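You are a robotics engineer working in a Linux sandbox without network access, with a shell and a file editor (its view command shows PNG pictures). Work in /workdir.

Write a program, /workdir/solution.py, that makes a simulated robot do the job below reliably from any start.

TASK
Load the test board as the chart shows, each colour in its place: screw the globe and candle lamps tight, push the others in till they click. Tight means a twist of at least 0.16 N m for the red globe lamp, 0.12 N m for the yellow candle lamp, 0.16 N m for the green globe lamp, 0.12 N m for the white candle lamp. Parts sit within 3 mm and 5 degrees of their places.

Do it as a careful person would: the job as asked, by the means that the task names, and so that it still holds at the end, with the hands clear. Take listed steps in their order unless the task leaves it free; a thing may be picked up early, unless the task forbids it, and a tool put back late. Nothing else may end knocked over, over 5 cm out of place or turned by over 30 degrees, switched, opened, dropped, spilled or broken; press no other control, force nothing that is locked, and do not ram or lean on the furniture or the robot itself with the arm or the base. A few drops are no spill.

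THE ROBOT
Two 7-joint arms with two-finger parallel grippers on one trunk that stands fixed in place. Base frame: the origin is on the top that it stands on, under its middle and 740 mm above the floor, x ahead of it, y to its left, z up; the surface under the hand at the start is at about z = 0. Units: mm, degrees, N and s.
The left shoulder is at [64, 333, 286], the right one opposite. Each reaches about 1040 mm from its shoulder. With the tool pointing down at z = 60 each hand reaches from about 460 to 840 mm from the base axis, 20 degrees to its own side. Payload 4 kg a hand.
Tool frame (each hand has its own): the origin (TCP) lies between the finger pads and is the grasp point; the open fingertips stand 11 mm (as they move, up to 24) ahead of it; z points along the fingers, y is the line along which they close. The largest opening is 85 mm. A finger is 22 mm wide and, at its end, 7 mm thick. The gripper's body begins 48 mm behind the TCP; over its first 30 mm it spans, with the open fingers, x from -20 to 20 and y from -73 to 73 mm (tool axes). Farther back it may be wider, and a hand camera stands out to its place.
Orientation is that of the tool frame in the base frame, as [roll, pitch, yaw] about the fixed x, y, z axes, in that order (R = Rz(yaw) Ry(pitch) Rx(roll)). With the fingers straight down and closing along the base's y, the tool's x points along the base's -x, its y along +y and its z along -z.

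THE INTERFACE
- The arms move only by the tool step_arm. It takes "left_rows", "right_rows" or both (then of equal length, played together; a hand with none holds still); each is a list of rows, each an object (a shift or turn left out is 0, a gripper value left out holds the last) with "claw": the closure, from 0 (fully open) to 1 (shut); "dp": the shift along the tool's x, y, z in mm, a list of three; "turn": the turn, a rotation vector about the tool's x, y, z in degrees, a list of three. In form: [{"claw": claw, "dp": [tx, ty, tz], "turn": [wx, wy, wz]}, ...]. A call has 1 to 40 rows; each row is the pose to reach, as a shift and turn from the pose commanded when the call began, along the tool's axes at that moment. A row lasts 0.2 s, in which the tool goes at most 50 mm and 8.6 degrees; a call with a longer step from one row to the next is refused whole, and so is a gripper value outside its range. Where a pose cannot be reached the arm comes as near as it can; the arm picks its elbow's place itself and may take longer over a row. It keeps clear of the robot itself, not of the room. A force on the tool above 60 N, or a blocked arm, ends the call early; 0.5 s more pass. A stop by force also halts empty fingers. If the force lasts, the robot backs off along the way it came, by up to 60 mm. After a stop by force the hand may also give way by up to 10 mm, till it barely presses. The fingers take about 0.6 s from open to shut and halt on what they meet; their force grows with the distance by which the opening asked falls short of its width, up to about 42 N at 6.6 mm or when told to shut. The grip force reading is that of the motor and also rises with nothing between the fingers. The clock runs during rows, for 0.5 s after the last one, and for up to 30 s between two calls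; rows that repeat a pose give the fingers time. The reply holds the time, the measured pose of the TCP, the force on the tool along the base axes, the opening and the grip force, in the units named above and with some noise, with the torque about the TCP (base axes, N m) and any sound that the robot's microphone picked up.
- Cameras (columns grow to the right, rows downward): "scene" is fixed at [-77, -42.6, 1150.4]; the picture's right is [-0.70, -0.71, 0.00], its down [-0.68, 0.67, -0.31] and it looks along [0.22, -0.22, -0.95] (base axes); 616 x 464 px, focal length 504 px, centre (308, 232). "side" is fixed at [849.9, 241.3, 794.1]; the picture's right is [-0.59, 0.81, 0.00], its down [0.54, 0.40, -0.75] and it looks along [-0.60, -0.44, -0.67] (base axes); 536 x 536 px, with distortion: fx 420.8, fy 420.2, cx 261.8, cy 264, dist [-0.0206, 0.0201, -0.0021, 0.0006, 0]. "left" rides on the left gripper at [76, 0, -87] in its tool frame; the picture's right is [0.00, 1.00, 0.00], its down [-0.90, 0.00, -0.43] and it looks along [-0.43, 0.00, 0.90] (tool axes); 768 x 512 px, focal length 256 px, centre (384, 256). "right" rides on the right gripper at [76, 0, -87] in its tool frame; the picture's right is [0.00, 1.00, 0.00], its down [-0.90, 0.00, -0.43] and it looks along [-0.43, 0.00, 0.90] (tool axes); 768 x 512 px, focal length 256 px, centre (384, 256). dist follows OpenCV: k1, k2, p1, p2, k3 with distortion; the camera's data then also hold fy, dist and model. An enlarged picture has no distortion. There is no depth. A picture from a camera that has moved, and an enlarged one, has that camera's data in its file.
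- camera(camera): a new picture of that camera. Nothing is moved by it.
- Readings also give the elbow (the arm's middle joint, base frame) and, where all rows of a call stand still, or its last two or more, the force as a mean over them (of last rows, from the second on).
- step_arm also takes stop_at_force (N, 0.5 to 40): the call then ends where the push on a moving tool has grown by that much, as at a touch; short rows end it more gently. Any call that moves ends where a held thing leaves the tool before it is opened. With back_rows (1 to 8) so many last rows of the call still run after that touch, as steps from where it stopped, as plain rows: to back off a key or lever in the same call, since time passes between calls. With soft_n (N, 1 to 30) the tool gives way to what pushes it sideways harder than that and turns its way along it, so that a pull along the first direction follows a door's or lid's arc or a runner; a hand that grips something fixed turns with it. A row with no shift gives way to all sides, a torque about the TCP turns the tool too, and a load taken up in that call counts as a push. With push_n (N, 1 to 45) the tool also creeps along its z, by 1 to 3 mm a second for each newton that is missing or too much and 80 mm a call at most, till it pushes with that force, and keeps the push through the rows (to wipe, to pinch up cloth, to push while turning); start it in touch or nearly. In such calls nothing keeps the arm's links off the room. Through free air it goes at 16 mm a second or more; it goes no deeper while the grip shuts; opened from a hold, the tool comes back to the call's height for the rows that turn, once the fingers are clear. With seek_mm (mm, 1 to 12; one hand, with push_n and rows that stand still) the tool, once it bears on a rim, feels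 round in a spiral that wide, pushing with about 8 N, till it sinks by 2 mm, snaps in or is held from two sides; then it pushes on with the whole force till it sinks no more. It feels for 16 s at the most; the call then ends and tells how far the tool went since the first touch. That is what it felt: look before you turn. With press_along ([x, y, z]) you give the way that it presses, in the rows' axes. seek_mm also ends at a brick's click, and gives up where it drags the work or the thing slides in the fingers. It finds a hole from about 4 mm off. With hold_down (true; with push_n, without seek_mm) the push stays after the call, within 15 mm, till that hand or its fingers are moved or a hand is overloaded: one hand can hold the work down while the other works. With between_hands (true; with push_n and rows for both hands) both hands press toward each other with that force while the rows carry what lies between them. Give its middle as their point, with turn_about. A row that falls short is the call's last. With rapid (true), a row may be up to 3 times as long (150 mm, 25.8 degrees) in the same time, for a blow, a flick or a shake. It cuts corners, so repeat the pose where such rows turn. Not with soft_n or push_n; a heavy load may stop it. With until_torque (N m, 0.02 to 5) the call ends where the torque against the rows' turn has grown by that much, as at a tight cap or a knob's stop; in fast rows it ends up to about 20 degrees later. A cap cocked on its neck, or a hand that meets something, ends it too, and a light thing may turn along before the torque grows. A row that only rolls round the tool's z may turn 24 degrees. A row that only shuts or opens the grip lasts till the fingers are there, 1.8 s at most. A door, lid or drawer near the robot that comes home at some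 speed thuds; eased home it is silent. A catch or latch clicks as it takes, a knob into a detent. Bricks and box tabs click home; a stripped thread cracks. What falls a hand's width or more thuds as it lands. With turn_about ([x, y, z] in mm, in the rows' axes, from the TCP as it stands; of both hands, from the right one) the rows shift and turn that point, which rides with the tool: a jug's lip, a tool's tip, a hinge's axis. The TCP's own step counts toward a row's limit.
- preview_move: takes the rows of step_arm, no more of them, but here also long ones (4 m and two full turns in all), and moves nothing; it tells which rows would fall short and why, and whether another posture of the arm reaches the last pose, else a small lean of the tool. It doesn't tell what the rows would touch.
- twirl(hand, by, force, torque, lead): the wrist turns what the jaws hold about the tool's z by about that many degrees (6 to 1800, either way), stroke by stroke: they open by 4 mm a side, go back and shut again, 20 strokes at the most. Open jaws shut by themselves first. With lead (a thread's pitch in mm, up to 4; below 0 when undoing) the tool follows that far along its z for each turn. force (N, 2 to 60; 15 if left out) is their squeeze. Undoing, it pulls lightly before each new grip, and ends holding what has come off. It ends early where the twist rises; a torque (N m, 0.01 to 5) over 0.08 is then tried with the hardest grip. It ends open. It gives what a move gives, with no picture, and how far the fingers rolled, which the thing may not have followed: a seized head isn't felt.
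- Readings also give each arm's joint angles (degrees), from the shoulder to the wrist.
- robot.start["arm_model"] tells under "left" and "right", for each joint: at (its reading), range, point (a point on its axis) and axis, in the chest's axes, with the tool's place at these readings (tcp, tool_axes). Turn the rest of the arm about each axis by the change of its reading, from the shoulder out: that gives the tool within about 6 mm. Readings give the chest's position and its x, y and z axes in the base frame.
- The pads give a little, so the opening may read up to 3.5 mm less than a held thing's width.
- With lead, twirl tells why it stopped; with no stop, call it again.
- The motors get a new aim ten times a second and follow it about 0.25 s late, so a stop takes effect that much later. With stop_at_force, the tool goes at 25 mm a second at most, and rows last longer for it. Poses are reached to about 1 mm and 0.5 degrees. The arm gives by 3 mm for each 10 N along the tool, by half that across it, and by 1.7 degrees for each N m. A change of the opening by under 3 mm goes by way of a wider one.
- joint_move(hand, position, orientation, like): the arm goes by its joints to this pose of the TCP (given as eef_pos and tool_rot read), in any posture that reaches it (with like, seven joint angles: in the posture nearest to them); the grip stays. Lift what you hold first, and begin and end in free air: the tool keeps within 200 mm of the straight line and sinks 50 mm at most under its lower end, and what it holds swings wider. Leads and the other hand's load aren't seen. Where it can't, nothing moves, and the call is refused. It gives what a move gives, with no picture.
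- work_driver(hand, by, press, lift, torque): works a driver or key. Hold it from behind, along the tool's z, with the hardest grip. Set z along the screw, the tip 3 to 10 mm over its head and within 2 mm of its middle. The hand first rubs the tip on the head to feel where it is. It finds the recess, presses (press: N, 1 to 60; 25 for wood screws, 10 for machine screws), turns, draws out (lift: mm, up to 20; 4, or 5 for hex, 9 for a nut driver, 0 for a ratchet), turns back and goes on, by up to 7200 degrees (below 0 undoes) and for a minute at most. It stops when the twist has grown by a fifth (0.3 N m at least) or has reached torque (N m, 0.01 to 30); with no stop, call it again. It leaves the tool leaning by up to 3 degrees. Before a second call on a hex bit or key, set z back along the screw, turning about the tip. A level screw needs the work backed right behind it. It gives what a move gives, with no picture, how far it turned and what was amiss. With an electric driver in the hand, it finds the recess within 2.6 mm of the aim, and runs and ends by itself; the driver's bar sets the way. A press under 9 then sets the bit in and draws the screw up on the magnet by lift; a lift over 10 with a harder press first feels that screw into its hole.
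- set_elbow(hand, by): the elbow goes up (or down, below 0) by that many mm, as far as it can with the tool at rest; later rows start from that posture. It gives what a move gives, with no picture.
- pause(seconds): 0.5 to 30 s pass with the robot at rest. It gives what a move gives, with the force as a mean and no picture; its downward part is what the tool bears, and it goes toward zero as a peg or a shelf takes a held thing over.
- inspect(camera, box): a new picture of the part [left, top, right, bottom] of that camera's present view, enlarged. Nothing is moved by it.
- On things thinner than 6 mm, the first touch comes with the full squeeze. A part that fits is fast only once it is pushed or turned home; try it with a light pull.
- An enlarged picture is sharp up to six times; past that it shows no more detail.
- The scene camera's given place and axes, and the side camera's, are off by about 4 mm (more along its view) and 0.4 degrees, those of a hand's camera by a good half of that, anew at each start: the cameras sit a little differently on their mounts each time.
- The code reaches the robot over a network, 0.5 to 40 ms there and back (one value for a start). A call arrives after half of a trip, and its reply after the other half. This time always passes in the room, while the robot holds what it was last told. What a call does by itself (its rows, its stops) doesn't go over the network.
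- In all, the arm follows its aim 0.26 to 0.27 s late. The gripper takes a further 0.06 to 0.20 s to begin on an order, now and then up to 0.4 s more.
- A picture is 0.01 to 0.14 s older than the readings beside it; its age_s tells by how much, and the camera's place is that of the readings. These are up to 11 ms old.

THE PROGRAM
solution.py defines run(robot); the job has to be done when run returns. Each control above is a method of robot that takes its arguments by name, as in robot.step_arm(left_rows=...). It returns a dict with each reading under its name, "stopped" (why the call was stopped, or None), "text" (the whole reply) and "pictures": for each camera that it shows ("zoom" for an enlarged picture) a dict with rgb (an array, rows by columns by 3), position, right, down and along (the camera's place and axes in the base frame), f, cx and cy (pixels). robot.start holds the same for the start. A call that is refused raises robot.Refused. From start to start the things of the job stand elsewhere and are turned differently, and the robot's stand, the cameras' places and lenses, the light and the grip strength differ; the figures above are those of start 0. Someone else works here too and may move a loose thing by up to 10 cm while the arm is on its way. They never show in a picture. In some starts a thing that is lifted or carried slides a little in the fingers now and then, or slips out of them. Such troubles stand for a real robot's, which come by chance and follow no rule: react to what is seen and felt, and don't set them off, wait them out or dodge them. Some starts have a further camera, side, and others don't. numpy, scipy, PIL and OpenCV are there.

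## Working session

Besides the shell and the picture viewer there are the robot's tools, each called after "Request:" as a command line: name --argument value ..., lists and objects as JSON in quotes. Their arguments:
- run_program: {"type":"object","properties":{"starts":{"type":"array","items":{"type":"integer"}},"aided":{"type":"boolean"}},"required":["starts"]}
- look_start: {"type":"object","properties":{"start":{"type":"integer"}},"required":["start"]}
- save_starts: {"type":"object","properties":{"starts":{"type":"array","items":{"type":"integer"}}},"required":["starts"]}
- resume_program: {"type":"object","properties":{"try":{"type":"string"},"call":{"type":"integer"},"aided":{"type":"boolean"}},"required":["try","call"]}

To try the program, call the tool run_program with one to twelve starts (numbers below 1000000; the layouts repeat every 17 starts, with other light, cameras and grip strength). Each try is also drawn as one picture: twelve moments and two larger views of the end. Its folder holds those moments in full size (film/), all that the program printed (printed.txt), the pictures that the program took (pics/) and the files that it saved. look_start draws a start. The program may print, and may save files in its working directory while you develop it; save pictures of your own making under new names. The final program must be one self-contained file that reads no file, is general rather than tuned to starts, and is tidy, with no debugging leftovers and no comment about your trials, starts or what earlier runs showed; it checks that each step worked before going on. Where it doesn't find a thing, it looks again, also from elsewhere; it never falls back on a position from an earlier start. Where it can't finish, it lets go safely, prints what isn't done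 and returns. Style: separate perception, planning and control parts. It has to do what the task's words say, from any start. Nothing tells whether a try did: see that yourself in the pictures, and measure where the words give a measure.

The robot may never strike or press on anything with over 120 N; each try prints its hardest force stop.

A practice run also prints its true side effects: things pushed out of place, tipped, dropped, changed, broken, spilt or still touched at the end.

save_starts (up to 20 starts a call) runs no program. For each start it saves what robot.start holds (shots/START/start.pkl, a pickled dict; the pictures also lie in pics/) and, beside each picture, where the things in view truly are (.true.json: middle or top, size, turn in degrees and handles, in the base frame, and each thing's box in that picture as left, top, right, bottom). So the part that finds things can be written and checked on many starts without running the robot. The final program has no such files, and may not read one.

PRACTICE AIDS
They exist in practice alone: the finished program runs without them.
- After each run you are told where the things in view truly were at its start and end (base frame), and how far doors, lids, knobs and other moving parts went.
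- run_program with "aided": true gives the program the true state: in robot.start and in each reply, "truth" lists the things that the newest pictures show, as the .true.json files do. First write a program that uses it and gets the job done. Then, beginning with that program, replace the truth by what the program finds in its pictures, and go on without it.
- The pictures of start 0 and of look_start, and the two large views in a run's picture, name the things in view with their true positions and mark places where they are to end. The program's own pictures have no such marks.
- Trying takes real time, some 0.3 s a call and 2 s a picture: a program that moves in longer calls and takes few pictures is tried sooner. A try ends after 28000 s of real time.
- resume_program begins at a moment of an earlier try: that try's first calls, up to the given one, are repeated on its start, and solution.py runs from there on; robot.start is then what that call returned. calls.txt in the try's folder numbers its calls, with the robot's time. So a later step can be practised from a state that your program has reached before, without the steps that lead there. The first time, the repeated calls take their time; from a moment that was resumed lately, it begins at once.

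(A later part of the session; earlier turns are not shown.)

Request:
run_program --starts '[300,301,302,303,304,305,306,307,308,309,310,311]'

```text
start 300: the program ran to its end; ended at 708 s after 497 calls; force stops 0; side effects: none; picture: runs/031_start300/film.png
truly, at the start (base frame, mm): blue spot lamp middle [126.0, -187.0, 24.0], turned -1.0 degrees; orange spot lamp middle [309.0, 413.0, 30.0], turned 88.0 degrees; pink capsule lamp middle [407.0, 123.0, 29.0], turned -119.0 degrees; purple capsule lamp middle [420.0, 282.0, 29.0], turned -11.0 degrees; red globe lamp middle [404.0, -153.0, 44.0], turned 16.0 degrees; yellow candle lamp middle [374.0, 287.0, 47.0], turned 169.0 degrees; green globe lamp middle [344.0, 537.0, 44.0], turned -145.0 degrees; white candle lamp middle [180.0, 3.0, 47.0], turned 162.0 degrees; black tube lamp middle [423.0, 481.0, 51.0], turned -4.0 degrees; teal tube lamp middle [217.0, -155.0, 8.0], turned -178.0 degrees; loading chart middle [581.0, 77.0, 133.0], turned -100.0 degrees; lamp carrier middle [310.0, 415.0, 13.0], turned -90.0 degrees; lamp carrier middle [310.0, -215.0, 13.0], turned -90.0 degrees
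truly, at the end (base frame, mm): blue spot lamp middle [249.0, 130.0, 52.0], turned 90.0 degrees; orange spot lamp middle [249.0, 10.0, 52.0], turned -89.0 degrees; pink capsule lamp middle [249.0, 190.0, 57.0], turned -90.0 degrees; purple capsule lamp middle [249.0, 70.0, 57.0], turned -89.0 degrees; red globe lamp middle [325.0, 226.0, 72.0], turned 61.0 degrees; yellow candle lamp middle [325.0, 142.0, 75.0], turned -152.0 degrees; green globe lamp middle [325.0, 58.0, 72.0], turned 134.0 degrees; white candle lamp middle [325.0, -26.0, 75.0], turned 139.0 degrees; black tube lamp middle [249.0, 250.0, 79.0], turned -90.0 degrees; teal tube lamp middle [249.0, -50.0, 79.0], turned -90.0 degrees
All lamps are in their sockets.

start 301: the program ran to its end; ended at 878 s after 640 calls; force stops 0; side effects: none; picture: runs/031_start301/film.png
truly, at the start (base frame, mm): blue spot lamp middle [393.0, 31.0, 24.0], turned 173.0 degrees; orange spot lamp middle [242.0, 557.0, 30.0], turned -40.0 degrees; pink capsule lamp middle [461.0, -88.0, 29.0], turned -12.0 degrees; purple capsule lamp middle [401.0, 434.0, 29.0], turned -55.0 degrees; red globe lamp middle [140.0, 175.0, 20.0], turned 102.0 degrees; yellow candle lamp middle [399.0, 350.0, 47.0], turned 16.0 degrees; green globe lamp middle [428.0, 505.0, 44.0], turned -148.0 degrees; white candle lamp middle [88.0, 42.0, 47.0], turned 82.0 degrees; black tube lamp middle [381.0, 280.0, 51.0], turned 61.0 degrees; teal tube lamp middle [154.0, 17.0, 51.0], turned 79.0 degrees; lamp carrier middle [310.0, -165.0, 13.0], turned -90.0 degrees; loading chart middle [556.0, 192.0, 133.0], turned -84.0 degrees; lamp carrier middle [268.0, 472.0, 13.0], turned -88.0 degrees; parts crate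 middle [620.0, -310.0, 45.0], turned -92.0 degrees
truly, at the end (base frame, mm): blue spot lamp middle [249.0, 180.0, 52.0], turned -90.0 degrees; orange spot lamp middle [249.0, 60.0, 52.0], turned -90.0 degrees; pink capsule lamp middle [249.0, 240.0, 57.0], turned 91.0 degrees; purple capsule lamp middle [249.0, 120.0, 57.0], turned -90.0 degrees; red globe lamp middle [325.0, 276.0, 72.0], turned -30.0 degrees; yellow candle lamp middle [325.0, 192.0, 75.0], turned -101.0 degrees; green globe lamp middle [325.0, 108.0, 72.0], turned 145.0 degrees; white candle lamp middle [325.0, 24.0, 75.0], turned 110.0 degrees; black tube lamp middle [249.0, 300.0, 79.0], turned 90.0 degrees; teal tube lamp middle [249.0, 0.0, 79.0], turned 90.0 degrees
All lamps are in their sockets.

start 302: the program ran to its end; ended at 683 s after 474 calls; force stops 0; side effects: none; picture: runs/031_start302/film.png
truly, at the start (base frame, mm): blue spot lamp middle [182.0, -546.0, 24.0], turned -113.0 degrees; orange spot lamp middle [513.0, 279.0, 24.0], turned 78.0 degrees; pink capsule lamp middle [206.0, -330.0, 29.0], turned -42.0 degrees; purple capsule lamp middle [362.0, 350.0, 35.0], turned 54.0 degrees; red globe lamp middle [403.0, 20.0, 44.0], turned -137.0 degrees; yellow candle lamp middle [156.0, 439.0, 47.0], turned 47.0 degrees; green globe lamp middle [172.0, 319.0, 44.0], turned -129.0 degrees; white candle lamp middle [291.0, -502.0, 47.0], turned 12.0 degrees; black tube lamp middle [434.0, 345.0, 51.0], turned -153.0 degrees; teal tube lamp middle [406.0, -349.0, 51.0], turned -144.0 degrees; loading chart middle [594.0, -95.0, 133.0], turned -102.0 degrees; lamp carrier middle [310.0, 265.0, 13.0], turned -90.0 degrees; lamp carrier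 middle [310.0, -365.0, 13.0], turned -90.0 degrees; parts crate middle [620.0, -510.0, 45.0], turned -92.0 degrees
truly, at the end (base frame, mm): blue spot lamp middle [249.0, -20.0, 52.0], turned 90.0 degrees; orange spot lamp middle [249.0, -140.0, 52.0], turned 90.0 degrees; pink capsule lamp middle [249.0, 40.0, 57.0], turned -89.0 degrees; purple capsule lamp middle [249.0, -80.0, 57.0], turned -90.0 degrees; red globe lamp middle [325.0, 76.0, 72.0], turned -135.0 degrees; yellow candle lamp middle [325.0, -8.0, 75.0], turned 73.0 degrees; green globe lamp middle [325.0, -92.0, 72.0], turned 64.0 degrees; white candle lamp middle [325.0, -176.0, 75.0], turned 87.0 degrees; black tube lamp middle [249.0, 100.0, 79.0], turned 90.0 degrees; teal tube lamp middle [249.0, -200.0, 79.0], turned -90.0 degrees
All lamps are in their sockets.

start 303: the program ran to its end; ended at 959 s after 674 calls; force stops 0; side effects: none; picture: runs/031_start303/film.png
truly, at the start (base frame, mm): blue spot lamp middle [278.0, -345.0, 24.0], turned -119.0 degrees; orange spot lamp middle [504.0, 399.0, 24.0], turned -164.0 degrees; pink capsule lamp middle [441.0, -45.0, 29.0], turned 44.0 degrees; purple capsule lamp middle [431.0, 346.0, 29.0], turned -39.0 degrees; red globe lamp middle [155.0, -257.0, 44.0], turned -45.0 degrees; yellow candle lamp middle [451.0, 596.0, 47.0], turned -91.0 degrees; green globe lamp middle [170.0, 383.0, 44.0], turned 134.0 degrees; white candle lamp middle [426.0, 76.0, 47.0], turned 133.0 degrees; black tube lamp middle [341.0, 624.0, 8.0], turned -175.0 degrees; teal tube lamp middle [279.0, -194.0, 57.0], turned -13.0 degrees; lamp carrier middle [280.0, -151.0, 13.0], turned -90.0 degrees; loading chart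 middle [584.0, 89.0, 133.0], turned -86.0 degrees; lamp carrier middle [310.0, 465.0, 13.0], turned -90.0 degrees; parts crate middle [620.0, -310.0, 45.0], turned -92.0 degrees
truly, at the end (base frame, mm): blue spot lamp middle [249.0, 180.0, 52.0], turned 90.0 degrees; orange spot lamp middle [249.0, 60.0, 52.0], turned 89.0 degrees; pink capsule lamp middle [249.0, 240.0, 57.0], turned 90.0 degrees; purple capsule lamp middle [249.0, 120.0, 57.0], turned -91.0 degrees; red globe lamp middle [325.0, 276.0, 72.0], turned 34.0 degrees; yellow candle lamp middle [325.0, 192.0, 75.0], turned -146.0 degrees; green globe lamp middle [325.0, 108.0, 72.0], turned -8.0 degrees; white candle lamp middle [325.0, 24.0, 75.0], turned 147.0 degrees; black tube lamp middle [249.0, 300.0, 79.0], turned 90.0 degrees; teal tube lamp middle [249.0, 0.0, 79.0], turned 90.0 degrees
Setback: the blue spot lamp is no longer where it was.
All lamps are in their sockets.

start 304: the program ran to its end; ended at 766 s after 547 calls; force stops 0; side effects: none; picture: runs/031_start304/film.png
truly, at the start (base frame, mm): blue spot lamp middle [320.0, -178.0, 30.0], turned 135.0 degrees; orange spot lamp middle [147.0, 256.0, 24.0], turned 104.0 degrees; pink capsule lamp middle [136.0, -103.0, 29.0], turned -43.0 degrees; purple capsule lamp middle [204.0, 468.0, 29.0], turned 140.0 degrees; red globe lamp middle [254.0, -424.0, 44.0], turned -159.0 degrees; yellow candle lamp middle [438.0, 384.0, 47.0], turned -167.0 degrees; green globe lamp middle [422.0, 297.0, 20.0], turned -98.0 degrees; white candle lamp middle [424.0, -335.0, 47.0], turned 79.0 degrees; black tube lamp middle [313.0, 351.0, 57.0], turned 32.0 degrees; teal tube lamp middle [112.0, -165.0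, 51.0], turned 126.0 degrees; loading chart middle [536.0, -34.0, 133.0], turned -80.0 degrees; lamp carrier middle [310.0, -265.0, 13.0], turned -90.0 degrees; lamp carrier middle [310.0, 365.0, 13.0], turned -90.0 degrees; parts crate middle [620.0, -410.0, 45.0], turned -92.0 degrees
truly, at the end (base frame, mm): blue spot lamp middle [249.0, 80.0, 52.0], turned 90.0 degrees; orange spot lamp middle [249.0, -40.0, 52.0], turned 90.0 degrees; pink capsule lamp middle [249.0, 140.0, 57.0], turned -90.0 degrees; purple capsule lamp middle [249.0, 20.0, 57.0], turned 89.0 degrees; red globe lamp middle [325.0, 176.0, 72.0], turned 16.0 degrees; yellow candle lamp middle [325.0, 92.0, 75.0], turned 141.0 degrees; green globe lamp middle [325.0, 8.0, 72.0], turned -91.0 degrees; white candle lamp middle [325.0, -76.0, 75.0], turned 120.0 degrees; black tube lamp middle [249.0, 200.0, 79.0], turned -90.0 degrees; teal tube lamp middle [249.0, -100.0, 79.0], turned 90.0 degrees
All lamps are in their sockets.

start 305: the program ran to its end; ended at 818 s after 574 calls; force stops 0; side effects: none; picture: runs/031_start305/film.png
truly, at the start (base frame, mm): blue spot lamp middle [288.0, -355.0, 17.0], turned -40.0 degrees; orange spot lamp middle [386.0, 175.0, 24.0], turned 104.0 degrees; pink capsule lamp middle [152.0, -76.0, 29.0], turned 166.0 degrees; purple capsule lamp middle [145.0, 370.0, 29.0], turned 110.0 degrees; red globe lamp middle [320.0, -213.0, 44.0], turned -56.0 degrees; yellow candle lamp middle [115.0, 126.0, 47.0], turned 157.0 degrees; green globe lamp middle [450.0, 287.0, 44.0], turned 79.0 degrees; white candle lamp middle [228.0, -396.0, 47.0], turned 15.0 degrees; black tube lamp middle [141.0, 271.0, 51.0],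 turned -59.0 degrees; teal tube lamp middle [234.0, -279.0, 51.0], turned 53.0 degrees; loading chart middle [585.0, -82.0, 133.0], turned -82.0 degrees; lamp carrier middle [362.0, -328.0, 13.0], turned -94.0 degrees; lamp carrier middle [310.0, 315.0, 13.0], turned -90.0 degrees
truly, at the end (base frame, mm): blue spot lamp middle [249.0, 30.0, 52.0], turned 90.0 degrees; orange spot lamp middle [249.0, -90.0, 52.0], turned 89.0 degrees; pink capsule lamp middle [249.0, 90.0, 57.0], turned -87.0 degrees; purple capsule lamp middle [249.0, -30.0, 57.0], turned -90.0 degrees; red globe lamp middle [325.0, 126.0, 72.0], turned -17.0 degrees; yellow candle lamp middle [325.0, 42.0, 75.0], turned 132.0 degrees; green globe lamp middle [325.0, -42.0, 72.0], turned 32.0 degrees; white candle lamp middle [325.0, -126.0, 75.0], turned 166.0 degrees; black tube lamp middle [249.0, 150.0, 79.0], turned 90.0 degrees; teal tube lamp middle [249.0, -150.0, 79.0], turned 90.0 degrees
All lamps are in their sockets.

start 306: the program ran to its end; ended at 780 s after 566 calls; force stops 0; side effects: none; picture: runs/031_start306/film.png
truly, at the start (base frame, mm): blue spot lamp middle [404.0, -424.0, 24.0], turned -48.0 degrees; orange spot lamp middle [152.0, 67.0, 24.0], turned 104.0 degrees; pink capsule lamp middle [112.0, -631.0, 29.0], turned 102.0 degrees; purple capsule lamp middle [213.0, 154.0, 29.0], turned 55.0 degrees; red globe lamp middle [322.0, -505.0, 50.0], turned -112.0 degrees; yellow candle lamp middle [145.0, -47.0, 47.0], turned 106.0 degrees; green globe lamp middle [398.0, 207.0, 44.0], turned -127.0 degrees; white candle lamp middle [416.0, -313.0, 47.0], turned -49.0 degrees; black tube lamp middle [427.0, 80.0, 51.0], turned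 -82.0 degrees; teal tube lamp middle [486.0, -654.0, 51.0], turned 72.0 degrees; loading chart middle [564.0, -150.0, 133.0], turned -88.0 degrees; lamp carrier middle [331.0, -593.0, 13.0], turned -86.0 degrees; lamp carrier middle [310.0, 65.0, 13.0], turned -90.0 degrees; parts crate middle [620.0, -710.0, 45.0], turned -92.0 degrees
truly, at the end (base frame, mm): blue spot lamp middle [249.0, -220.0, 52.0], turned -90.0 degrees; orange spot lamp middle [249.0, -340.0, 52.0], turned -90.0 degrees; pink capsule lamp middle [249.0, -160.0, 57.0], turned -91.0 degrees; purple capsule lamp middle [249.0, -280.0, 57.0], turned 89.0 degrees; red globe lamp middle [325.0, -124.0, 72.0], turned -39.0 degrees; yellow candle lamp middle [325.0, -208.0, 75.0], turned 53.0 degrees; green globe lamp middle [325.0, -292.0, 72.0], turned -177.0 degrees; white candle lamp middle [325.0, -376.0, 75.0], turned -51.0 degrees; black tube lamp middle [249.0, -100.0, 79.0], turned -90.0 degrees; teal tube lamp middle [249.0, -400.0, 79.0], turned 90.0 degrees
All lamps are in their sockets.

start 307: the program ran to its end; ended at 832 s after 614 calls; force stops 0; side effects: none; picture: runs/031_start307/film.png
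truly, at the start (base frame, mm): blue spot lamp middle [359.0, -641.0, 24.0], turned 173.0 degrees; orange spot lamp middle [378.0, -65.0, 24.0], turned -115.0 degrees; pink capsule lamp middle [294.0, -343.0, 27.0], turned -108.0 degrees; purple capsule lamp middle [120.0, 17.0, 29.0], turned 95.0 degrees; red globe lamp middle [415.0, -315.0, 44.0], turned 7.0 degrees; yellow candle lamp middle [532.0, 244.0, 47.0], turned 15.0 degrees; green globe lamp middle [85.0, 169.0, 44.0], turned -37.0 degrees; white candle lamp middle [140.0, -419.0, 47.0], turned 80.0 degrees; black tube lamp middle [420.0, 58.0, 51.0], turned -20.0 degrees; teal tube lamp middle [407.0, -203.0, 51.0], turned 47.0 degrees; loading chart middle [573.0, -138.0, 133.0], turned -94.0 degrees; lamp carrier middle [329.0, -455.0, 13.0], turned -89.0 degrees; parts crate middle [620.0, -610.0, 45.0], turned -92.0 degrees; lamp carrier middle [310.0, 165.0, 13.0], turned -90.0 degrees
truly, at the end (base frame, mm): blue spot lamp middle [249.0, -120.0, 52.0], turned -91.0 degrees; orange spot lamp middle [249.0, -240.0, 52.0], turned -91.0 degrees; pink capsule lamp middle [249.0, -60.0, 57.0], turned 90.0 degrees; purple capsule lamp middle [249.0, -180.0, 57.0], turned 91.0 degrees; red globe lamp middle [325.0, -24.0, 72.0], turned 66.0 degrees; yellow candle lamp middle [325.0, -108.0, 75.0], turned -34.0 degrees; green globe lamp middle [325.0, -192.0, 72.0], turned -91.0 degrees; white candle lamp middle [325.0, -276.0, 75.0], turned -168.0 degrees; black tube lamp middle [249.0, 0.0, 79.0], turned -90.0 degrees; teal tube lamp middle [249.0, -300.0, 79.0], turned 90.0 degrees
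Setback: the teal tube lamp is no longer where it was.
All lamps are in their sockets.

start 308: the program ran to its end; ended at 880 s after 614 calls; force stops 0; side effects: none; picture: runs/031_start308/film.png
truly, at the start (base frame, mm): blue spot lamp middle [479.0, -321.0, 24.0], turned 173.0 degrees; orange spot lamp middle [382.0, 23.0, 24.0], turned -93.0 degrees; pink capsule lamp middle [144.0, -188.0, 29.0], turned 77.0 degrees; purple capsule lamp middle [419.0, -68.0, 29.0], turned 49.0 degrees; red globe lamp middle [319.0, -446.0, 50.0], turned 96.0 degrees; yellow candle lamp middle [201.0, 166.0, 47.0], turned -168.0 degrees; green globe lamp middle [547.0, 222.0, 44.0], turned -16.0 degrees; white candle lamp middle [98.0, -417.0, 47.0], turned 15.0 degrees; black tube lamp middle [83.0, 99.0, 51.0], turned -27.0 degrees; teal tube lamp middle [130.0, -274.0, 51.0], turned -73.0 degrees; loading chart middle [559.0, -63.0, 133.0], turned -90.0 degrees; parts crate middle [620.0, -510.0, 45.0], turned -92.0 degrees; lamp carrier middle [314.0, -364.0, 13.0], turned -90.0 degrees; lamp carrier middle [310.0, 265.0, 13.0], turned -90.0 degrees
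truly, at the end (base frame, mm): blue spot lamp middle [249.0, -20.0, 52.0], turned -91.0 degrees; orange spot lamp middle [249.0, -140.0, 52.0], turned -91.0 degrees; pink capsule lamp middle [249.0, 40.0, 57.0], turned 91.0 degrees; purple capsule lamp middle [249.0, -80.0, 57.0], turned 89.0 degrees; red globe lamp middle [325.0, 76.0, 72.0], turned 180.0 degrees; yellow candle lamp middle [325.0, -8.0, 75.0], turned 84.0 degrees; green globe lamp middle [325.0, -92.0, 72.0], turned -60.0 degrees; white candle lamp middle [325.0, -176.0, 75.0], turned -178.0 degrees; black tube lamp middle [249.0, 100.0, 79.0], turned -90.0 degrees; teal tube lamp middle [249.0, -200.0, 79.0], turned -90.0 degrees
All lamps are in their sockets.

start 309: the program ran to its end; ended at 869 s after 589 calls; force stops 0; side effects: none; picture: runs/031_start309/film.png
truly, at the start (base frame, mm): blue spot lamp middle [379.0, -273.0, 24.0], turned 33.0 degrees; orange spot lamp middle [117.0, 431.0, 24.0], turned -100.0 degrees; pink capsule lamp middle [47.0, -165.0, 29.0], turned -159.0 degrees; purple capsule lamp middle [195.0, 421.0, 29.0], turned -162.0 degrees; red globe lamp middle [157.0, -92.0, 44.0], turned -92.0 degrees; yellow candle lamp middle [171.0, 518.0, 47.0], turned -105.0 degrees; green globe lamp middle [271.0, 442.0, 22.0], turned 148.0 degrees; white candle lamp middle [142.0, -239.0, 47.0], turned -97.0 degrees; black tube lamp middle [426.0, 208.0, 51.0], turned 14.0 degrees; teal tube lamp middle [429.0, -115.0, 51.0], turned 117.0 degrees; lamp carrier middle [310.0, -115.0, 13.0], turned -90.0 degrees; loading chart middle [575.0, 120.0, 133.0], turned -94.0 degrees; lamp carrier middle [338.0, 541.0, 13.0], turned -101.0 degrees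; parts crate middle [620.0, -260.0, 45.0], turned -92.0 degrees
truly, at the end (base frame, mm): blue spot lamp middle [249.0, 230.0, 52.0], turned 89.0 degrees; orange spot lamp middle [249.0, 110.0, 52.0], turned 89.0 degrees; pink capsule lamp middle [249.0, 290.0, 57.0], turned -90.0 degrees; purple capsule lamp middle [249.0, 170.0, 57.0], turned -89.0 degrees; red globe lamp middle [325.0, 326.0, 72.0], turned -12.0 degrees; yellow candle lamp middle [325.0, 242.0, 75.0], turned 164.0 degrees; green globe lamp middle [325.0, 158.0, 72.0], turned -111.0 degrees; white candle lamp middle [325.0, 74.0, 75.0], turned -46.0 degrees; black tube lamp middle [249.0, 350.0, 79.0], turned 89.0 degrees; teal tube lamp middle [249.0, 50.0, 79.0], turned 90.0 degrees
Setback: the blue spot lamp is no longer where it was.
All lamps are in their sockets.

start 310: the program ran to its end; ended at 783 s after 563 calls; force stops 0; side effects: none; picture: runs/031_start310/film.png
truly, at the start (base frame, mm): blue spot lamp middle [198.0, -558.0, 24.0], turned 8.0 degrees; orange spot lamp middle [251.0, 63.0, 24.0], turned 73.0 degrees; pink capsule lamp middle [228.0, -624.0, 29.0], turned 109.0 degrees; purple capsule lamp middle [439.0, 118.0, 29.0], turned -120.0 degrees; red globe lamp middle [402.0, -296.0, 44.0], turned 64.0 degrees; yellow candle lamp middle [358.0, 310.0, 47.0], turned 54.0 degrees; green globe lamp middle [80.0, 107.0, 44.0], turned -18.0 degrees; white candle lamp middle [192.0, -461.0, 18.0], turned -152.0 degrees; black tube lamp middle [417.0, -54.0, 51.0], turned -15.0 degrees; teal tube lamp middle [412.0, -405.0, 51.0], turned -161.0 degrees; loading chart middle [580.0, -208.0, 133.0], turned -99.0 degrees; parts crate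 middle [620.0, -610.0, 45.0], turned -92.0 degrees; lamp carrier middle [310.0, -465.0, 13.0], turned -90.0 degrees; lamp carrier middle [310.0, 165.0, 13.0], turned -90.0 degrees
truly, at the end (base frame, mm): blue spot lamp middle [249.0, -120.0, 52.0], turned 90.0 degrees; orange spot lamp middle [249.0, -240.0, 52.0], turned -90.0 degrees; pink capsule lamp middle [249.0, -60.0, 57.0], turned -90.0 degrees; purple capsule lamp middle [249.0, -180.0, 57.0], turned -89.0 degrees; red globe lamp middle [325.0, -24.0, 72.0], turned 117.0 degrees; yellow candle lamp middle [325.0, -108.0, 75.0], turned -2.0 degrees; green globe lamp middle [325.0, -192.0, 72.0], turned -75.0 degrees; white candle lamp middle [325.0, -276.0, 75.0], turned 123.0 degrees; black tube lamp middle [249.0, 0.0, 79.0], turned 90.0 degrees; teal tube lamp middle [249.0, -300.0, 79.0], turned -90.0 degrees
All lamps are in their sockets.

start 311: the program ran to its end; ended at 856 s after 619 calls; force stops 0; side effects: none; picture: runs/031_start311/film.png
truly, at the start (base frame, mm): blue spot lamp middle [464.0, -218.0, 24.0], turned 136.0 degrees; orange spot lamp middle [234.0, 437.0, 30.0], turned 0.0 degrees; pink capsule lamp middle [212.0, -97.0, 35.0], turned 29.0 degrees; purple capsule lamp middle [386.0, 217.0, 29.0], turned -169.0 degrees; red globe lamp middle [381.0, -108.0, 44.0], turned -29.0 degrees; yellow candle lamp middle [189.0, 285.0, 47.0], turned -131.0 degrees; green globe lamp middle [423.0, 555.0, 44.0], turned -45.0 degrees; white candle lamp middle [188.0, 74.0, 47.0], turned 35.0 degrees; black tube lamp middle [428.0, 284.0, 8.0], turned -160.0 degrees; teal tube lamp middle [457.0, -131.0, 51.0], turned 81.0 degrees; loading chart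 middle [573.0, 199.0, 133.0], turned -73.0 degrees; parts crate middle [620.0, -260.0, 45.0], turned -92.0 degrees; lamp carrier middle [189.0, -129.0, 13.0], turned -73.0 degrees; lamp carrier middle [271.0, 522.0, 13.0], turned -71.0 degrees
truly, at the end (base frame, mm): blue spot lamp middle [249.0, 230.0, 52.0], turned -90.0 degrees; orange spot lamp middle [249.0, 110.0, 52.0], turned -89.0 degrees; pink capsule lamp middle [249.0, 290.0, 57.0], turned 90.0 degrees; purple capsule lamp middle [249.0, 170.0, 57.0], turned 91.0 degrees; red globe lamp middle [325.0, 326.0, 72.0], turned 28.0 degrees; yellow candle lamp middle [325.0, 242.0, 75.0], turned 6.0 degrees; green globe lamp middle [325.0, 158.0, 72.0], turned -108.0 degrees; white candle lamp middle [325.0, 74.0, 75.0], turned 52.0 degrees; black tube lamp middle [249.0, 350.0, 79.0], turned -90.0 degrees; teal tube lamp middle [249.0, 50.0, 79.0], turned 90.0 degrees
All lamps are in their sockets.
```

View /workdir/runs/031_start305/film.png

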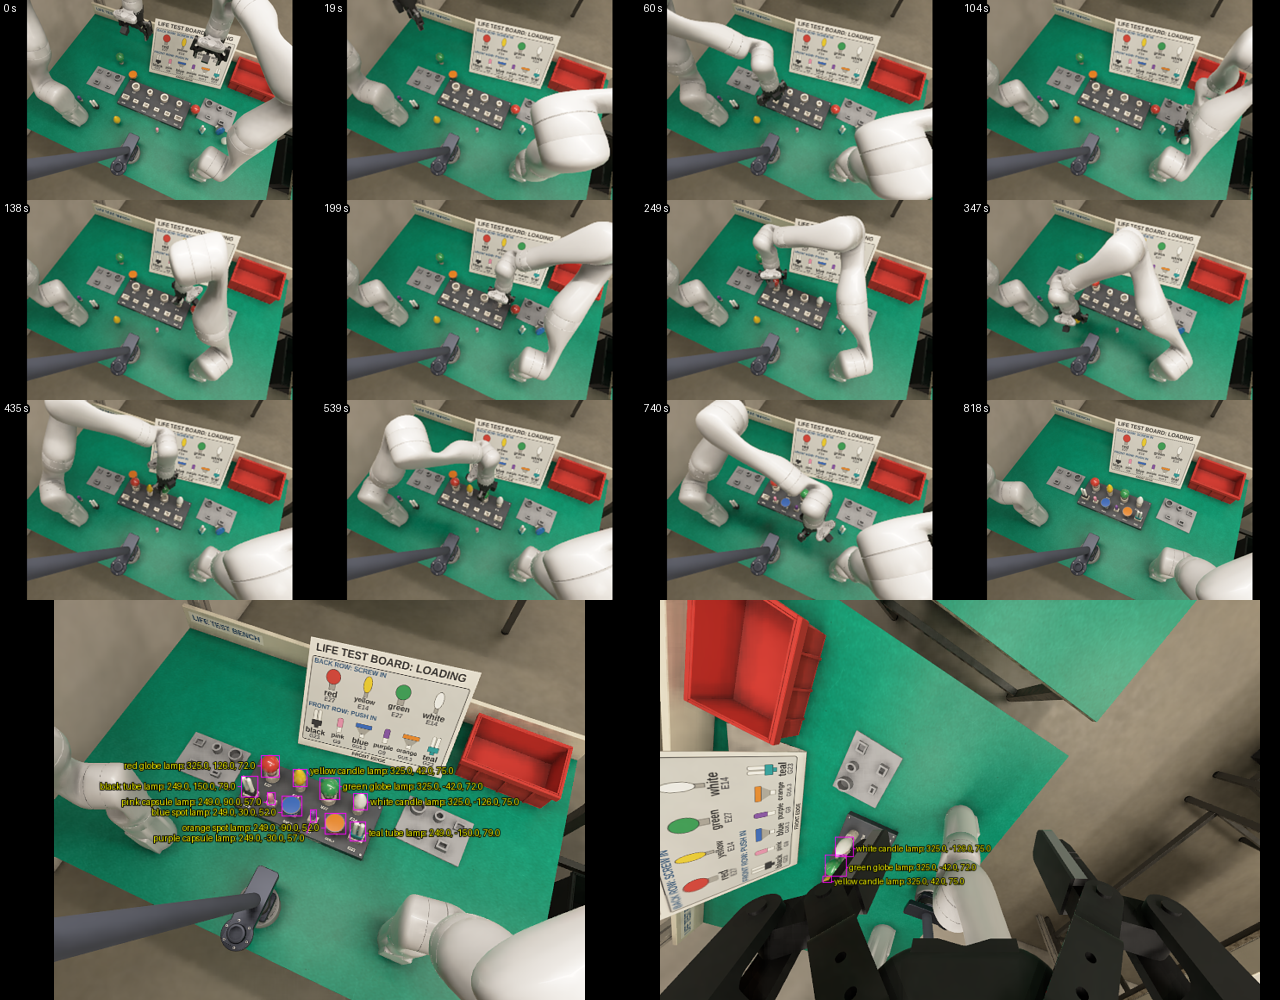

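```bash
cd /workdir; cat src/10_shapes.py src/46_grasps.py
```

```text
# ======================================================================================
# The shapes of the lamps, of the things around them and of the robot's hands
# ======================================================================================

@dataclass(eq=False)
class Piece:
    """A convex piece of a lamp. Its finish is a colour's name, or "own" for the lamp's colour."""
    finish: str
    corners: np.ndarray
    solids: list

    def hull(self):
        return ConvexHull(self.corners)

    def contains(self, points):
        return (points @ self.hull.equations[:, :3].T + self.hull.equations[:, 3]).max(1) < 0


def lathed(finish, profile, x=0.0):
    """A round piece, given by (height, radius) pairs."""
    around = np.radians(np.arange(0, 360, 10))
    corners = np.array([(x + r * np.cos(a), r * np.sin(a), z) for z, r in profile for a in around])
    heights, radii = np.transpose(profile)
    cuts = spaced(heights[0], heights[-1], 9.0 if np.ptp(radii) > 5 else 100.0)
    solids = [cylinder(np.interp(np.linspace(a, b, 5), heights, radii).max(), (a, b), x)
              for a, b in zip(cuts, cuts[1:])]
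    return Piece(finish, corners, solids)


def block(finish, length, width, heights, x=0.0, rounding=0.0):
    solid = box((x - length / 2, x + length / 2), (-width / 2, width / 2), heights)
    outward = unit(grid(*[(0, 1, 2)] * 3)[1:]) if rounding else np.zeros((1, 3))
    corners = (solid.half + rounding * (outward - 1)) * grid(*[(-1, 1)] * 3)[:, None]
    return Piece(finish, place(solid.pose, corners.reshape(-1, 3)), [solid])


@dataclass(eq=False)
class Hold:
    """Where the jaws can close on a lamp."""
    width: float
    heights: tuple              # along the lamp, the best first
    directions: tuple = ()      # from the lamp's x, where its shape sets them
    flat: bool = False          # whether the jaws turn the lamp until its flats lie on them
    cost: float = 0.0
    lengthwise: bool = False    # whether the jaws close on its two ends
    leans: tuple = ()           # of the tool, where only some give the pads enough to bear on

    @property
    def covers_base(self):
        """Whether a finger is on the part that goes into the socket: that is only good for moving the lamp aside."""
        return self.lengthwise or self.heights[0] < 20


@dataclass(eq=False)
class Kind:
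    """A type of lamp. Its frame starts at the tip of its base: z runs to its top, x along its plug."""
    name: str
    colours: tuple
    pieces: list
    holds: list
    socket_top: float
    socket_half: tuple      # outer half sizes of the socket, across and along the board
    lead: float = 0.0       # of its thread; 0 for a lamp that is pushed in
    tight: float = 0.0      # the least twist that counts as tight, N m
    plug_top: float = 0.0   # of a round lamp whose turn shows only in its plug
    lying_tilt: float = 90.0
    steady: bool = False    # whether it stays standing when it is put down

    def corners(self):
        return np.vstack([piece.corners for piece in self.pieces])

    def length(self):
        return self.corners[:, 2].max()

    def heart(self):
        """The middle of the largest piece that has the lamp's colour."""
        own = max((p.corners for p in self.pieces if p.finish == "own"), key=lambda c: np.ptp(c, axis=0).prod())
        return UP * (0.6 * own[:, 2].min() + 0.4 * own[:, 2].max())

    def solids(self):
        return [solid for piece in self.pieces for solid in piece.solids]

    def surface(self):
        """Points spread evenly over its surface, with the outward direction and the finish at each."""
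        random, parts = np.random.default_rng(0), []
        for piece in self.pieces:
            triangles = piece.corners[piece.hull.simplices]
            areas = norm(np.cross(triangles[:, 1] - triangles[:, 0], triangles[:, 2] - triangles[:, 0])) / 2
            picked = random.choice(len(areas), int(areas.sum() / 2), p=areas / areas.sum())
            points = np.einsum("nk,nkj->nj", random.dirichlet((1, 1, 1), len(picked)), triangles[picked])
            normals = piece.hull.equations[picked, :3]
            bare = ~np.any([other.contains(points + 0.5 * normals) for other in self.pieces], axis=0)
            parts.append((points[bare], normals[bare], np.full(bare.sum(), piece.finish, object)))
        points, normals, finishes = map(np.concatenate, zip(*parts))
        picked, distance = [], np.full(len(points), np.inf)
        while len(picked) < 160:
            picked.append(distance.argmax())
            distance = np.minimum(distance, norm(points - points[picked[-1]]))
        return points[picked], normals[picked], finishes[picked]

    def skin(self):
        """Points for collision checks."""
        return np.vstack([self.surface[0], self.corners[::7]])


GLOBE = Kind(
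    "globe", ("red", "green"),
    [lathed("metal", [(0, 4.5), (1.5, 5.5), (4, 9), (7, 12), (8.5, 13), (26, 13)]),
     lathed("own", [(26, 13), (32, 13.7)]),
     lathed("own", [(32, 13.7), (40, 15.5)]),
     lathed("own", [(40, 15.5), (47, 19)]),
     lathed("own", [(47, 19), (55, 22.7), (59.5, 24), (64, 24.2), (69.5, 23), (74.5, 20.9), (79.5, 17.5),
                    (85, 11.3), (87.3, 5.5), (88, 0.1)])],
    holds=[Hold(48.5, (63.5,)), Hold(26, (15,), cost=2)],
    socket_top=50.0, socket_half=(21, 21), lead=3.6, tight=0.16, lying_tilt=78.0)
CANDLE = Kind(
    "candle", ("yellow", "white"),
    [lathed("metal", [(0, 3), (3, 4.3), (6, 6.3), (8, 6.9), (23, 6.9)]),
     lathed("own", [(23, 8.2), (29, 10.3)]),
     lathed("own", [(29, 10.3), (37, 15), (44, 17), (50, 17.5), (58, 17), (66, 15.2), (75, 12.2), (84.3, 8.4),
                    (91.2, 4.8), (93.6, 3.1), (94.5, 0.5)])],
    holds=[Hold(34.5, (51,)), Hold(13.8, (11, 6), cost=2)],
    socket_top=49.0, socket_half=(15, 15), lead=2.8, tight=0.12, lying_tilt=96.0)
TUBE = Kind(
    "tube", ("black", "teal"),
    [block("own", 15.6, 12.3, (0, 16)), block("own", 32, 17.6, (16, 36.5), rounding=3.8)]
    + [lathed("white", [(36.3, 6.05), (95, 6.05), (98, 5.3), (100.2, 3.1), (101, 0.1)], x) for x in (-7.2, 7.2)],
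    holds=[Hold(12.4, (78, 60), (90, 270), flat=True), Hold(27, (78, 60), (0, 180), cost=0.9),
           Hold(32.4, (33,), (0, 180), flat=True, cost=0.5), Hold(17.6, (31,), (90, 270), flat=True, cost=1),
           Hold(15.6, (-2,), (0, 180), flat=True, cost=2, leans=(90, -90))],
    socket_top=43.5, socket_half=(12, 19), lying_tilt=93.0, steady=True)
CAPSULE = Kind(
    "capsule", ("pink", "purple"),
    [block("white", 13, 5, (0, 12.5)), lathed("white", [(12.5, 8.4), (24, 8.4)]),
     lathed("own", [(24, 8), (50, 8), (53.5, 7.3), (56.2, 5.2), (57.6, 2.6), (58, 0.1)])],
    holds=[Hold(16.4, (41, 46)), Hold(58, (29,), cost=2, lengthwise=True)],
    socket_top=40.6, socket_half=(9, 13), plug_top=12.0)
SPOT = Kind(
    "spot", ("blue", "orange"),
    [block("metal", 1.6, 1.6, (0, 7), x) for x in (-2.65, 2.65)]
    + [block("white", 15.6, 9.8, (7.4, 18)), lathed("mirror", [(17.8, 9.3), (25.6, 16.9), (34, 21.4), (39.5, 24)]),
       lathed("own", [(39.5, 25.1), (46.4, 25.1)]), lathed("metal", [(46.4, 25), (47, 25)]),
       lathed("own", [(47, 22.3), (47.1, 22.3)])],
    holds=[Hold(48.3, (43.5,), tuple(range(15, 360, 30)), flat=True), Hold(15.6, (12.5,), (0, 180), flat=True, cost=2)],
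    socket_top=43.0, socket_half=(11, 14), plug_top=17.0, lying_tilt=64.0)
KINDS = (GLOBE, CANDLE, SPOT, CAPSULE, TUBE)
TWIN = {a: b for kind in KINDS for a, b in (kind.colours, kind.colours[::-1])}     # the other colour of the same kind

# The board's frame: x from its front row to its back row, y to the left along the rows.
BOARD_HALF, BOARD_TOP = (80.0, 187.5), 22.0
SEAT_HEIGHT = 28.0      # of the tip of a lamp that is home
THREAD_TURNS = 3.0      # from where a thread takes to where it is home
SOCKETS = ([(kind, -38.0, 150.0 - 60 * i) for i, kind in enumerate((TUBE, CAPSULE, SPOT, CAPSULE, SPOT, TUBE))]
           + [(kind, 38.0, 126.0 - 84 * i) for i, kind in enumerate((GLOBE, CANDLE, GLOBE, CANDLE))])
BOARD_SOLIDS = [box((-BOARD_HALF[0], BOARD_HALF[0]), (-BOARD_HALF[1], BOARD_HALF[1]), (0, BOARD_TOP))]
SOCKET_SOLIDS = [cylinder(k.socket_half[0], (BOARD_TOP, k.socket_top), x, y) if k.lead else
                 box((x - k.socket_half[0], x + k.socket_half[0]), (y - k.socket_half[1], y + k.socket_half[1]),
                     (BOARD_TOP, k.socket_top)) for k, x, y in SOCKETS]

# The chart is an A3 sheet on a slanted stand. On the sheet x runs up the slope and y to the left.
SHEET = pose((-97, 0, 0)) @ turn(Y_AXIS * -60)
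SHEET_X, SHEET_HALF_WIDTH = (4.0, 308.0), 210.0
CHART_SOLIDS = [box(SHEET_X, (-210, 210), (-70, 1)).moved(SHEET), box((-15, 105), (-210, 210), (0, 140))]
CHART_CELLS = ([({TUBE: 86.0, CAPSULE: 102.0, SPOT: 107.0}[kind], y * 1.067) for kind, _, y in SOCKETS[:6]]
               + [(221.0, y * 1.067) for _, _, y in SOCKETS[6:]])      # the drawing for each socket

CARRIER_HALF, CARRIER_TOP = (66.0, 92.0), 6.0
CARRIER_HOLDERS = ((37, -60, 20), (37, 0, 14), (37, 60, 20), (-34, -35, 14), (-34, 35, 14))
CARRIER_SOLIDS = ([box((-66, 66), (-92, 92), (0, CARRIER_TOP))]
                  + [box((x - r, x + r), (y - r, y + r), (0, 25)) for x, y, r in CARRIER_HOLDERS])
CRATE_HALF, CRATE_TOP = (85.0, 130.0), 90.0
CRATE_SOLIDS = [box((-85, 85), (-130, 130), (0, CRATE_TOP))]

# The trunk's post stands at the origin. The bench has a low back board, and walls may stand beside it.
POST_SOLIDS = [cylinder(51, (0, 38)), box((-46, 46), (-32, 32), (30, 58)), cylinder(30, (50, 90)),
               box((-115, 67), (-31, 31), (83, 104)), rod((-3, 0, 100), (-180, 0, 500), 24)]
BENCH_X, BENCH_HALF_WIDTH = (-100.0, 725.0), 650.0

PAD_HALF_WIDTH, PAD_LENGTH, FULL_OPENING = 11.0, 37.5, 85.0
PALM = box((-20, 20), (-36, 36), (-80, -48))
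HAND_CAMERA = pose((76, 0, -87), np.array([(0, 1, 0), (-0.9026, 0, -0.4304), (-0.4304, 0, 0.9026)]).T)
HAND_PICTURE, HAND_FOCAL = np.array([768, 512]), 256.0


def fingertip(opening):
    """How far the fingertips stand ahead of the TCP."""
    return np.sqrt(57.0 ** 2 - (opening / 2 - 4.5) ** 2) - 32.3


def hand_parts(opening):
    """The hand as prisms in the tool frame: (x bounds, outline in y and z). The two pads come first."""
    t, h = fingertip(opening), opening / 2
    finger = [(11.0, [(h, t), (h + 7, t), (h + 7, t - PAD_LENGTH), (h, t - PAD_LENGTH)]),
              (8.0, [(h + 7, t - 5), (h + 13, t - 8), (h + 14, t - 38), (h + 7, t - 38)]),
              (19.5, [(h + 1, t - 39), (h + 13, t - 39), (19, -88), (7, -88)]),
              (14.0, [(h + 7, t - 38), (h + 20, t - 40), (h + 32, t - 52), (68 + h / 8, -68 - h / 5),
                      (64, -100), (30, -100)])]
    parts = [((-x, x), np.multiply(outline, (side, 1))) for x, outline in finger for side in (1, -1)]
    for x, y, z in (((-20, 20), 36, (-50, -80)), ((-39, 39), 39, (-75, -140)), ((-62, -39), 20, (-80, -125))):
        parts.append((x, np.array([(-y, z[0]), (y, z[0]), (y, z[1]), (-y, z[1])], float)))
    return parts


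@functools.lru_cache(maxsize=None)
def hand_points(opening):
    """Points on the surface of the hand, its camera and the wrist, for collision checks."""
    mounts = [((58, 96), 18, (-76, -116)), ((39, 60), 12, (-100, -135)), ((35, 80), 47, (-138, -180))]
    mounts = [(x, np.array([(-y, z[0]), (y, z[0]), (y, z[1]), (-y, z[1])], float)) for x, y, z in mounts]
    points = []
    for i, (x, outline) in enumerate(hand_parts(opening) + mounts):
        step = 6.0 if i < 4 else 13.0
        rim = np.vstack([np.linspace(a, b, int(norm(b - a) / step) + 1, endpoint=False)
                         for a, b in zip(outline, np.roll(outline, -1, 0))])
        face = [p for p in grid(*[spaced(a, b, step) for a, b in zip(outline.min(0), outline.max(0))])
                if cv2.pointPolygonTest(outline.astype(np.float32), tuple(p), True) > 3]
        points += [(a, *p) for a in spaced(*x, step + 2) for p in rim] + [(a, *p) for a in x for p in face]
    around = np.radians(np.arange(0, 360, 24))
    points += [(45 * np.cos(a), 45 * np.sin(a), -z) for a in around for z in range(140, 270, 20)]
    return np.array(points)


@dataclass(eq=False)
class Grip:
    """A way to hold a lamp."""
    tool: np.ndarray        # in the lamp's frame
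    hold: Hold
    cost: float
    opening: float = None   # with which the fingers come to it

    @property
    def lean(self):
        return angle_between(self.tool[:3, 2], -UP)


@dataclass(eq=False)
class Transfer:
    """A plan to take a lamp with one hand and to bring it to a target pose."""
    side: str
    grip: Grip
    target: np.ndarray
    into_socket: bool
    cost: float


def frames_on(hold, T):
    """Yields (tool frame, rank of its height) for the ways to set the jaws on a hold of a lamp in a pose."""
    directions = hold.directions or heading(np.cross(T[2, :3], UP)) + np.arange(0, 360, 15)
    leans = [lean for lean in np.add(hold.leans or LEANS, 180 * face_down(T)) if abs(lean) > 60 or not hold.covers_base]
    tilts = [turn(X_AXIS * 180) @ turn(Y_AXIS * lean) for lean in leans]
    tilts = [turn(X_AXIS * 90), turn(X_AXIS * -90)] if hold.lengthwise else tilts
    for direction, tilt, (rank, height) in itertools.product(directions, tilts, enumerate(hold.heights)):
        yield flat_pose(0, 0, direction - 90, height) @ tilt, rank


def grips_on(kind, T):
    """The ways to close the jaws on a lamp in a pose. The tool may lean about the line of the jaws,
    and on a lamp that lies low the pads may bear near their ends."""
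    for hold in kind.holds:
        bites = ((14, 0),) if stands(T) else ((14, 0), (9, 3), (6, 5), (4, 7), (3, 8.5), (0, 11))[:5 + hold.flat]
        steepest = 0.75 if hold.directions else 0.55 if hold.width > 30 else 0.3     # slope of the line of the jaws
        for frame, rank in frames_on(hold, T):
            rise = (T @ frame)[2, :3]
            if abs(rise[1]) > steepest or rise[2] > -0.4:
                continue
            cost = hold.cost + 0.2 * rank + 4 * abs(rise[1]) + 2 * (1 + rise[2])
            sight = angle_between(place(frame, HAND_CAMERA[:3, 3]) - kind.heart, UP)     # 0 shows only the lamp's top
            cost += 0.6 * (kind is SPOT and sight < 45) + 0.08 * max(26 - sight, 0)
            for i, (depth, aside) in enumerate(bites):
                shift = (np.sign(rise[0]) * aside * (abs(rise[0]) > 0.1), 0, depth - fingertip(hold.width))
                yield Grip(frame @ pose(shift), hold, cost + 0.15 * i ** 2 * (0.5 if hold.flat else 1))


def closes_freely(kind, grip):
    """Whether nothing of the hand meets a lamp before the pads come to its hold."""
    hand = place(grip.tool, hand_points(round(grip.hold.width + 2.5)))
    hand = hand[norm(hand[:, :2]) < 30]
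    under_palm = PALM.distance(place(inverse(grip.tool), kind.skin)).min()
    return under_palm > 3 and not any(piece.contains(hand).any() for piece in kind.pieces)


def way_out(tool, length):
    """A pose from which the fingers come to a tool pose: above it, in the plane of the pads."""
    return pose(unit(UP - tool[:3, 1] * tool[2, 1]) * length) @ tool


def above_lamp(kind, T, grip):
    """The tool pose on the way to a grip at which the fingertips are just clear of the lamp's top."""
    tips = place(T @ grip.tool, grid((-PAD_HALF_WIDTH, PAD_HALF_WIDTH), [0], [fingertip(grip.opening)]))
    return way_out(T @ grip.tool, place(T, kind.corners)[:, 2].max() - tips[:, 2].min() + 18)


def room_to_let_go(router, tool, width):
    """The least distance from any obstacle of a hand that opens at a pose and rises from it."""
    return router.clearance([raised(tool, h) for h in (0, 15, 35, 60, 90, 125)], width + RELEASE_GAP, limit=8.0)


class TransferPlanner:
    """Chooses a hand, a grip and a target pose for a lamp. The routers leave that lamp out.
    Some variety in the grips' costs keeps it from repeating a plan that has failed."""

    def __init__(self, kind, start, routers, states, variety=0):
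        self.kind, self.start, self.routers, self.states, self.known = kind, start, routers, states, {}
        self.own = Obstacles(solid.moved(start) for solid in kind.solids)
        random = np.random.default_rng(variety)
        self.grips = [replace(grip, cost=grip.cost + random.uniform(0, 0.4 * variety))
                      for grip in grips_on(kind, start)]

    def once(self, key, function, *arguments):
            self.known[key] = function(*arguments)

    def grip_penalty(self, side, grip):
        """Sets the opening for a grip and returns a cost for the lack of room around it; inf if it collides.
        As a last resort, the fingers may graze what a lying lamp rests against."""
        router, tool, width = self.routers[side], self.start @ grip.tool, grip.hold.width
        room, least = router.clearance([tool], width, limit=8.0), LEAST_ROOM if stands(self.start) else -GRAZE
        if room < least or not closes_freely(self.kind, grip):
            return np.inf
        options, corridor = [], np.array([way_out(tool, length) for length in (0, 10, 22, 36, 52, 70, 95, 125)])
        for extra, cost in ((22, 0.0), (15, 0.4), (9, 0.8), (5, 2.0)):
            points = place(corridor, hand_points(round(width + extra)))
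            rooms = router.for_hand.distance(points, 8.0).min(1)
            if rooms.min() > least and rooms[4:].min() > 6 and self.own.distance(points[:4], 3.0).min() > 1.5:
                gap = min(rooms.min(), room)
                options.append((cost + 0.2 * (8 - gap) + (gap < LEAST_ROOM) * (5 - gap), width + extra))
                if gap == room:
                    break
        penalty, grip.opening = min(options, default=(np.inf, None))
        return penalty

    def target_penalty(self, side, tool, width):
        room = room_to_let_go(self.routers[side], tool, width)
        return 0.2 * (8 - room) if room > 1.0 else np.inf

    def reachable(self, targets, sides, into_socket):
        """(cost, side, grip's index, target's index) for the transfers with both ends within reach."""
        tools, found = np.array([grip.tool for grip in self.grips]).reshape(-1, 4, 4), []
        taking, placing = self.start @ tools[:, None], targets @ tools[:, None]
        lean = angle_between(placing[..., :3, 2], -UP)
        base = (lean / 40) ** 2 + [[np.inf if into_socket and g.hold.covers_base else g.cost] for g in self.grips]
        base += (lean > 1) * (1.2 if self.kind.lead and into_socket else 0.2)
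        for side in sides:
            model = self.routers[side].model
            strains = [np.maximum(model.strain(T), model.strain(raised(T, 70))) for T in (taking, placing)]
            costs = base + 2.5 * (strains[0] ** 2 + strains[1] ** 2)
            costs += np.abs(model.roll(placing) - model.roll(taking)) / 400
            costs += bool(self.kind.lead and into_socket) * (model.roll(placing) + 180) / 300
            found += [(costs[g, t], side, g, t) for g, t in np.argwhere((np.maximum(*strains) < 0.95) & (lean < 95))]
        return found

    def approach(self, side, grip):
        """The path on which an arm comes to the lamp and lifts it, with its state at the end; or None."""
        router, tool = self.routers[side], self.start @ grip.tool
        state, lifting = replace(self.states[side], opening=grip.opening), [tool, way_out(tool, LIFT)]
        coming = router.with_solids(self.own.solids).route(state, above_lamp(self.kind, self.start, grip))
        joints = coming and router.follow(coming[1], lifting)
        return None if joints is None else (coming[0] + lifting, ArmState(lifting[-1], joints, grip.hold.width))

    def whole_path(self, side, grip, goal):
        """The path on which an arm takes the lamp and brings the tool to a goal, or None."""
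        router, (coming, lifted) = self.routers[side], self.once((side, grip), self.approach, side, grip)
        carrying = router.route(lifted, raised(goal, HOVER), place(inverse(grip.tool), self.kind.skin))
        return coming + carrying[0] + [goal] if carrying and router.follow(carrying[1], [goal]) is not None else None

    def best(self, targets, into_socket, sides=SIDES, limit=np.inf):
        """The cheapest transfer to one of some target poses that an arm can do from end to end, or None.
        Each comes up twice: to have the room at its ends checked, and to have its path checked."""
        queue = [(*entry, False) for entry in self.reachable(targets, sides, into_socket)] if len(targets) else []
        heapq.heapify(queue)
        failures = collections.Counter()
        while queue and queue[0][0] < limit and failures.total() < 60:
            cost, side, g, t, has_room = heapq.heappop(queue)
            grip, goal = self.grips[g], targets[t] @ self.grips[g].tool
            if not has_room:
                cost += self.once(grip, self.grip_penalty, side, grip)
                if cost < np.inf:
                    key = (np.round(goal, 1) + 0.0).tobytes(), grip.hold
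                    cost += self.once(key, self.target_penalty, side, goal, grip.hold.width)
                    heapq.heappush(queue, (cost, side, g, t, True))
            elif failures[side, g] < 3 and self.once((side, grip), self.approach, side, grip):
                path = self.whole_path(side, grip, goal)
                if path and self.routers[side].approves(path):
                    return Transfer(side, grip, targets[t], into_socket, cost)
                failures[side, g] += 1
        return None
```

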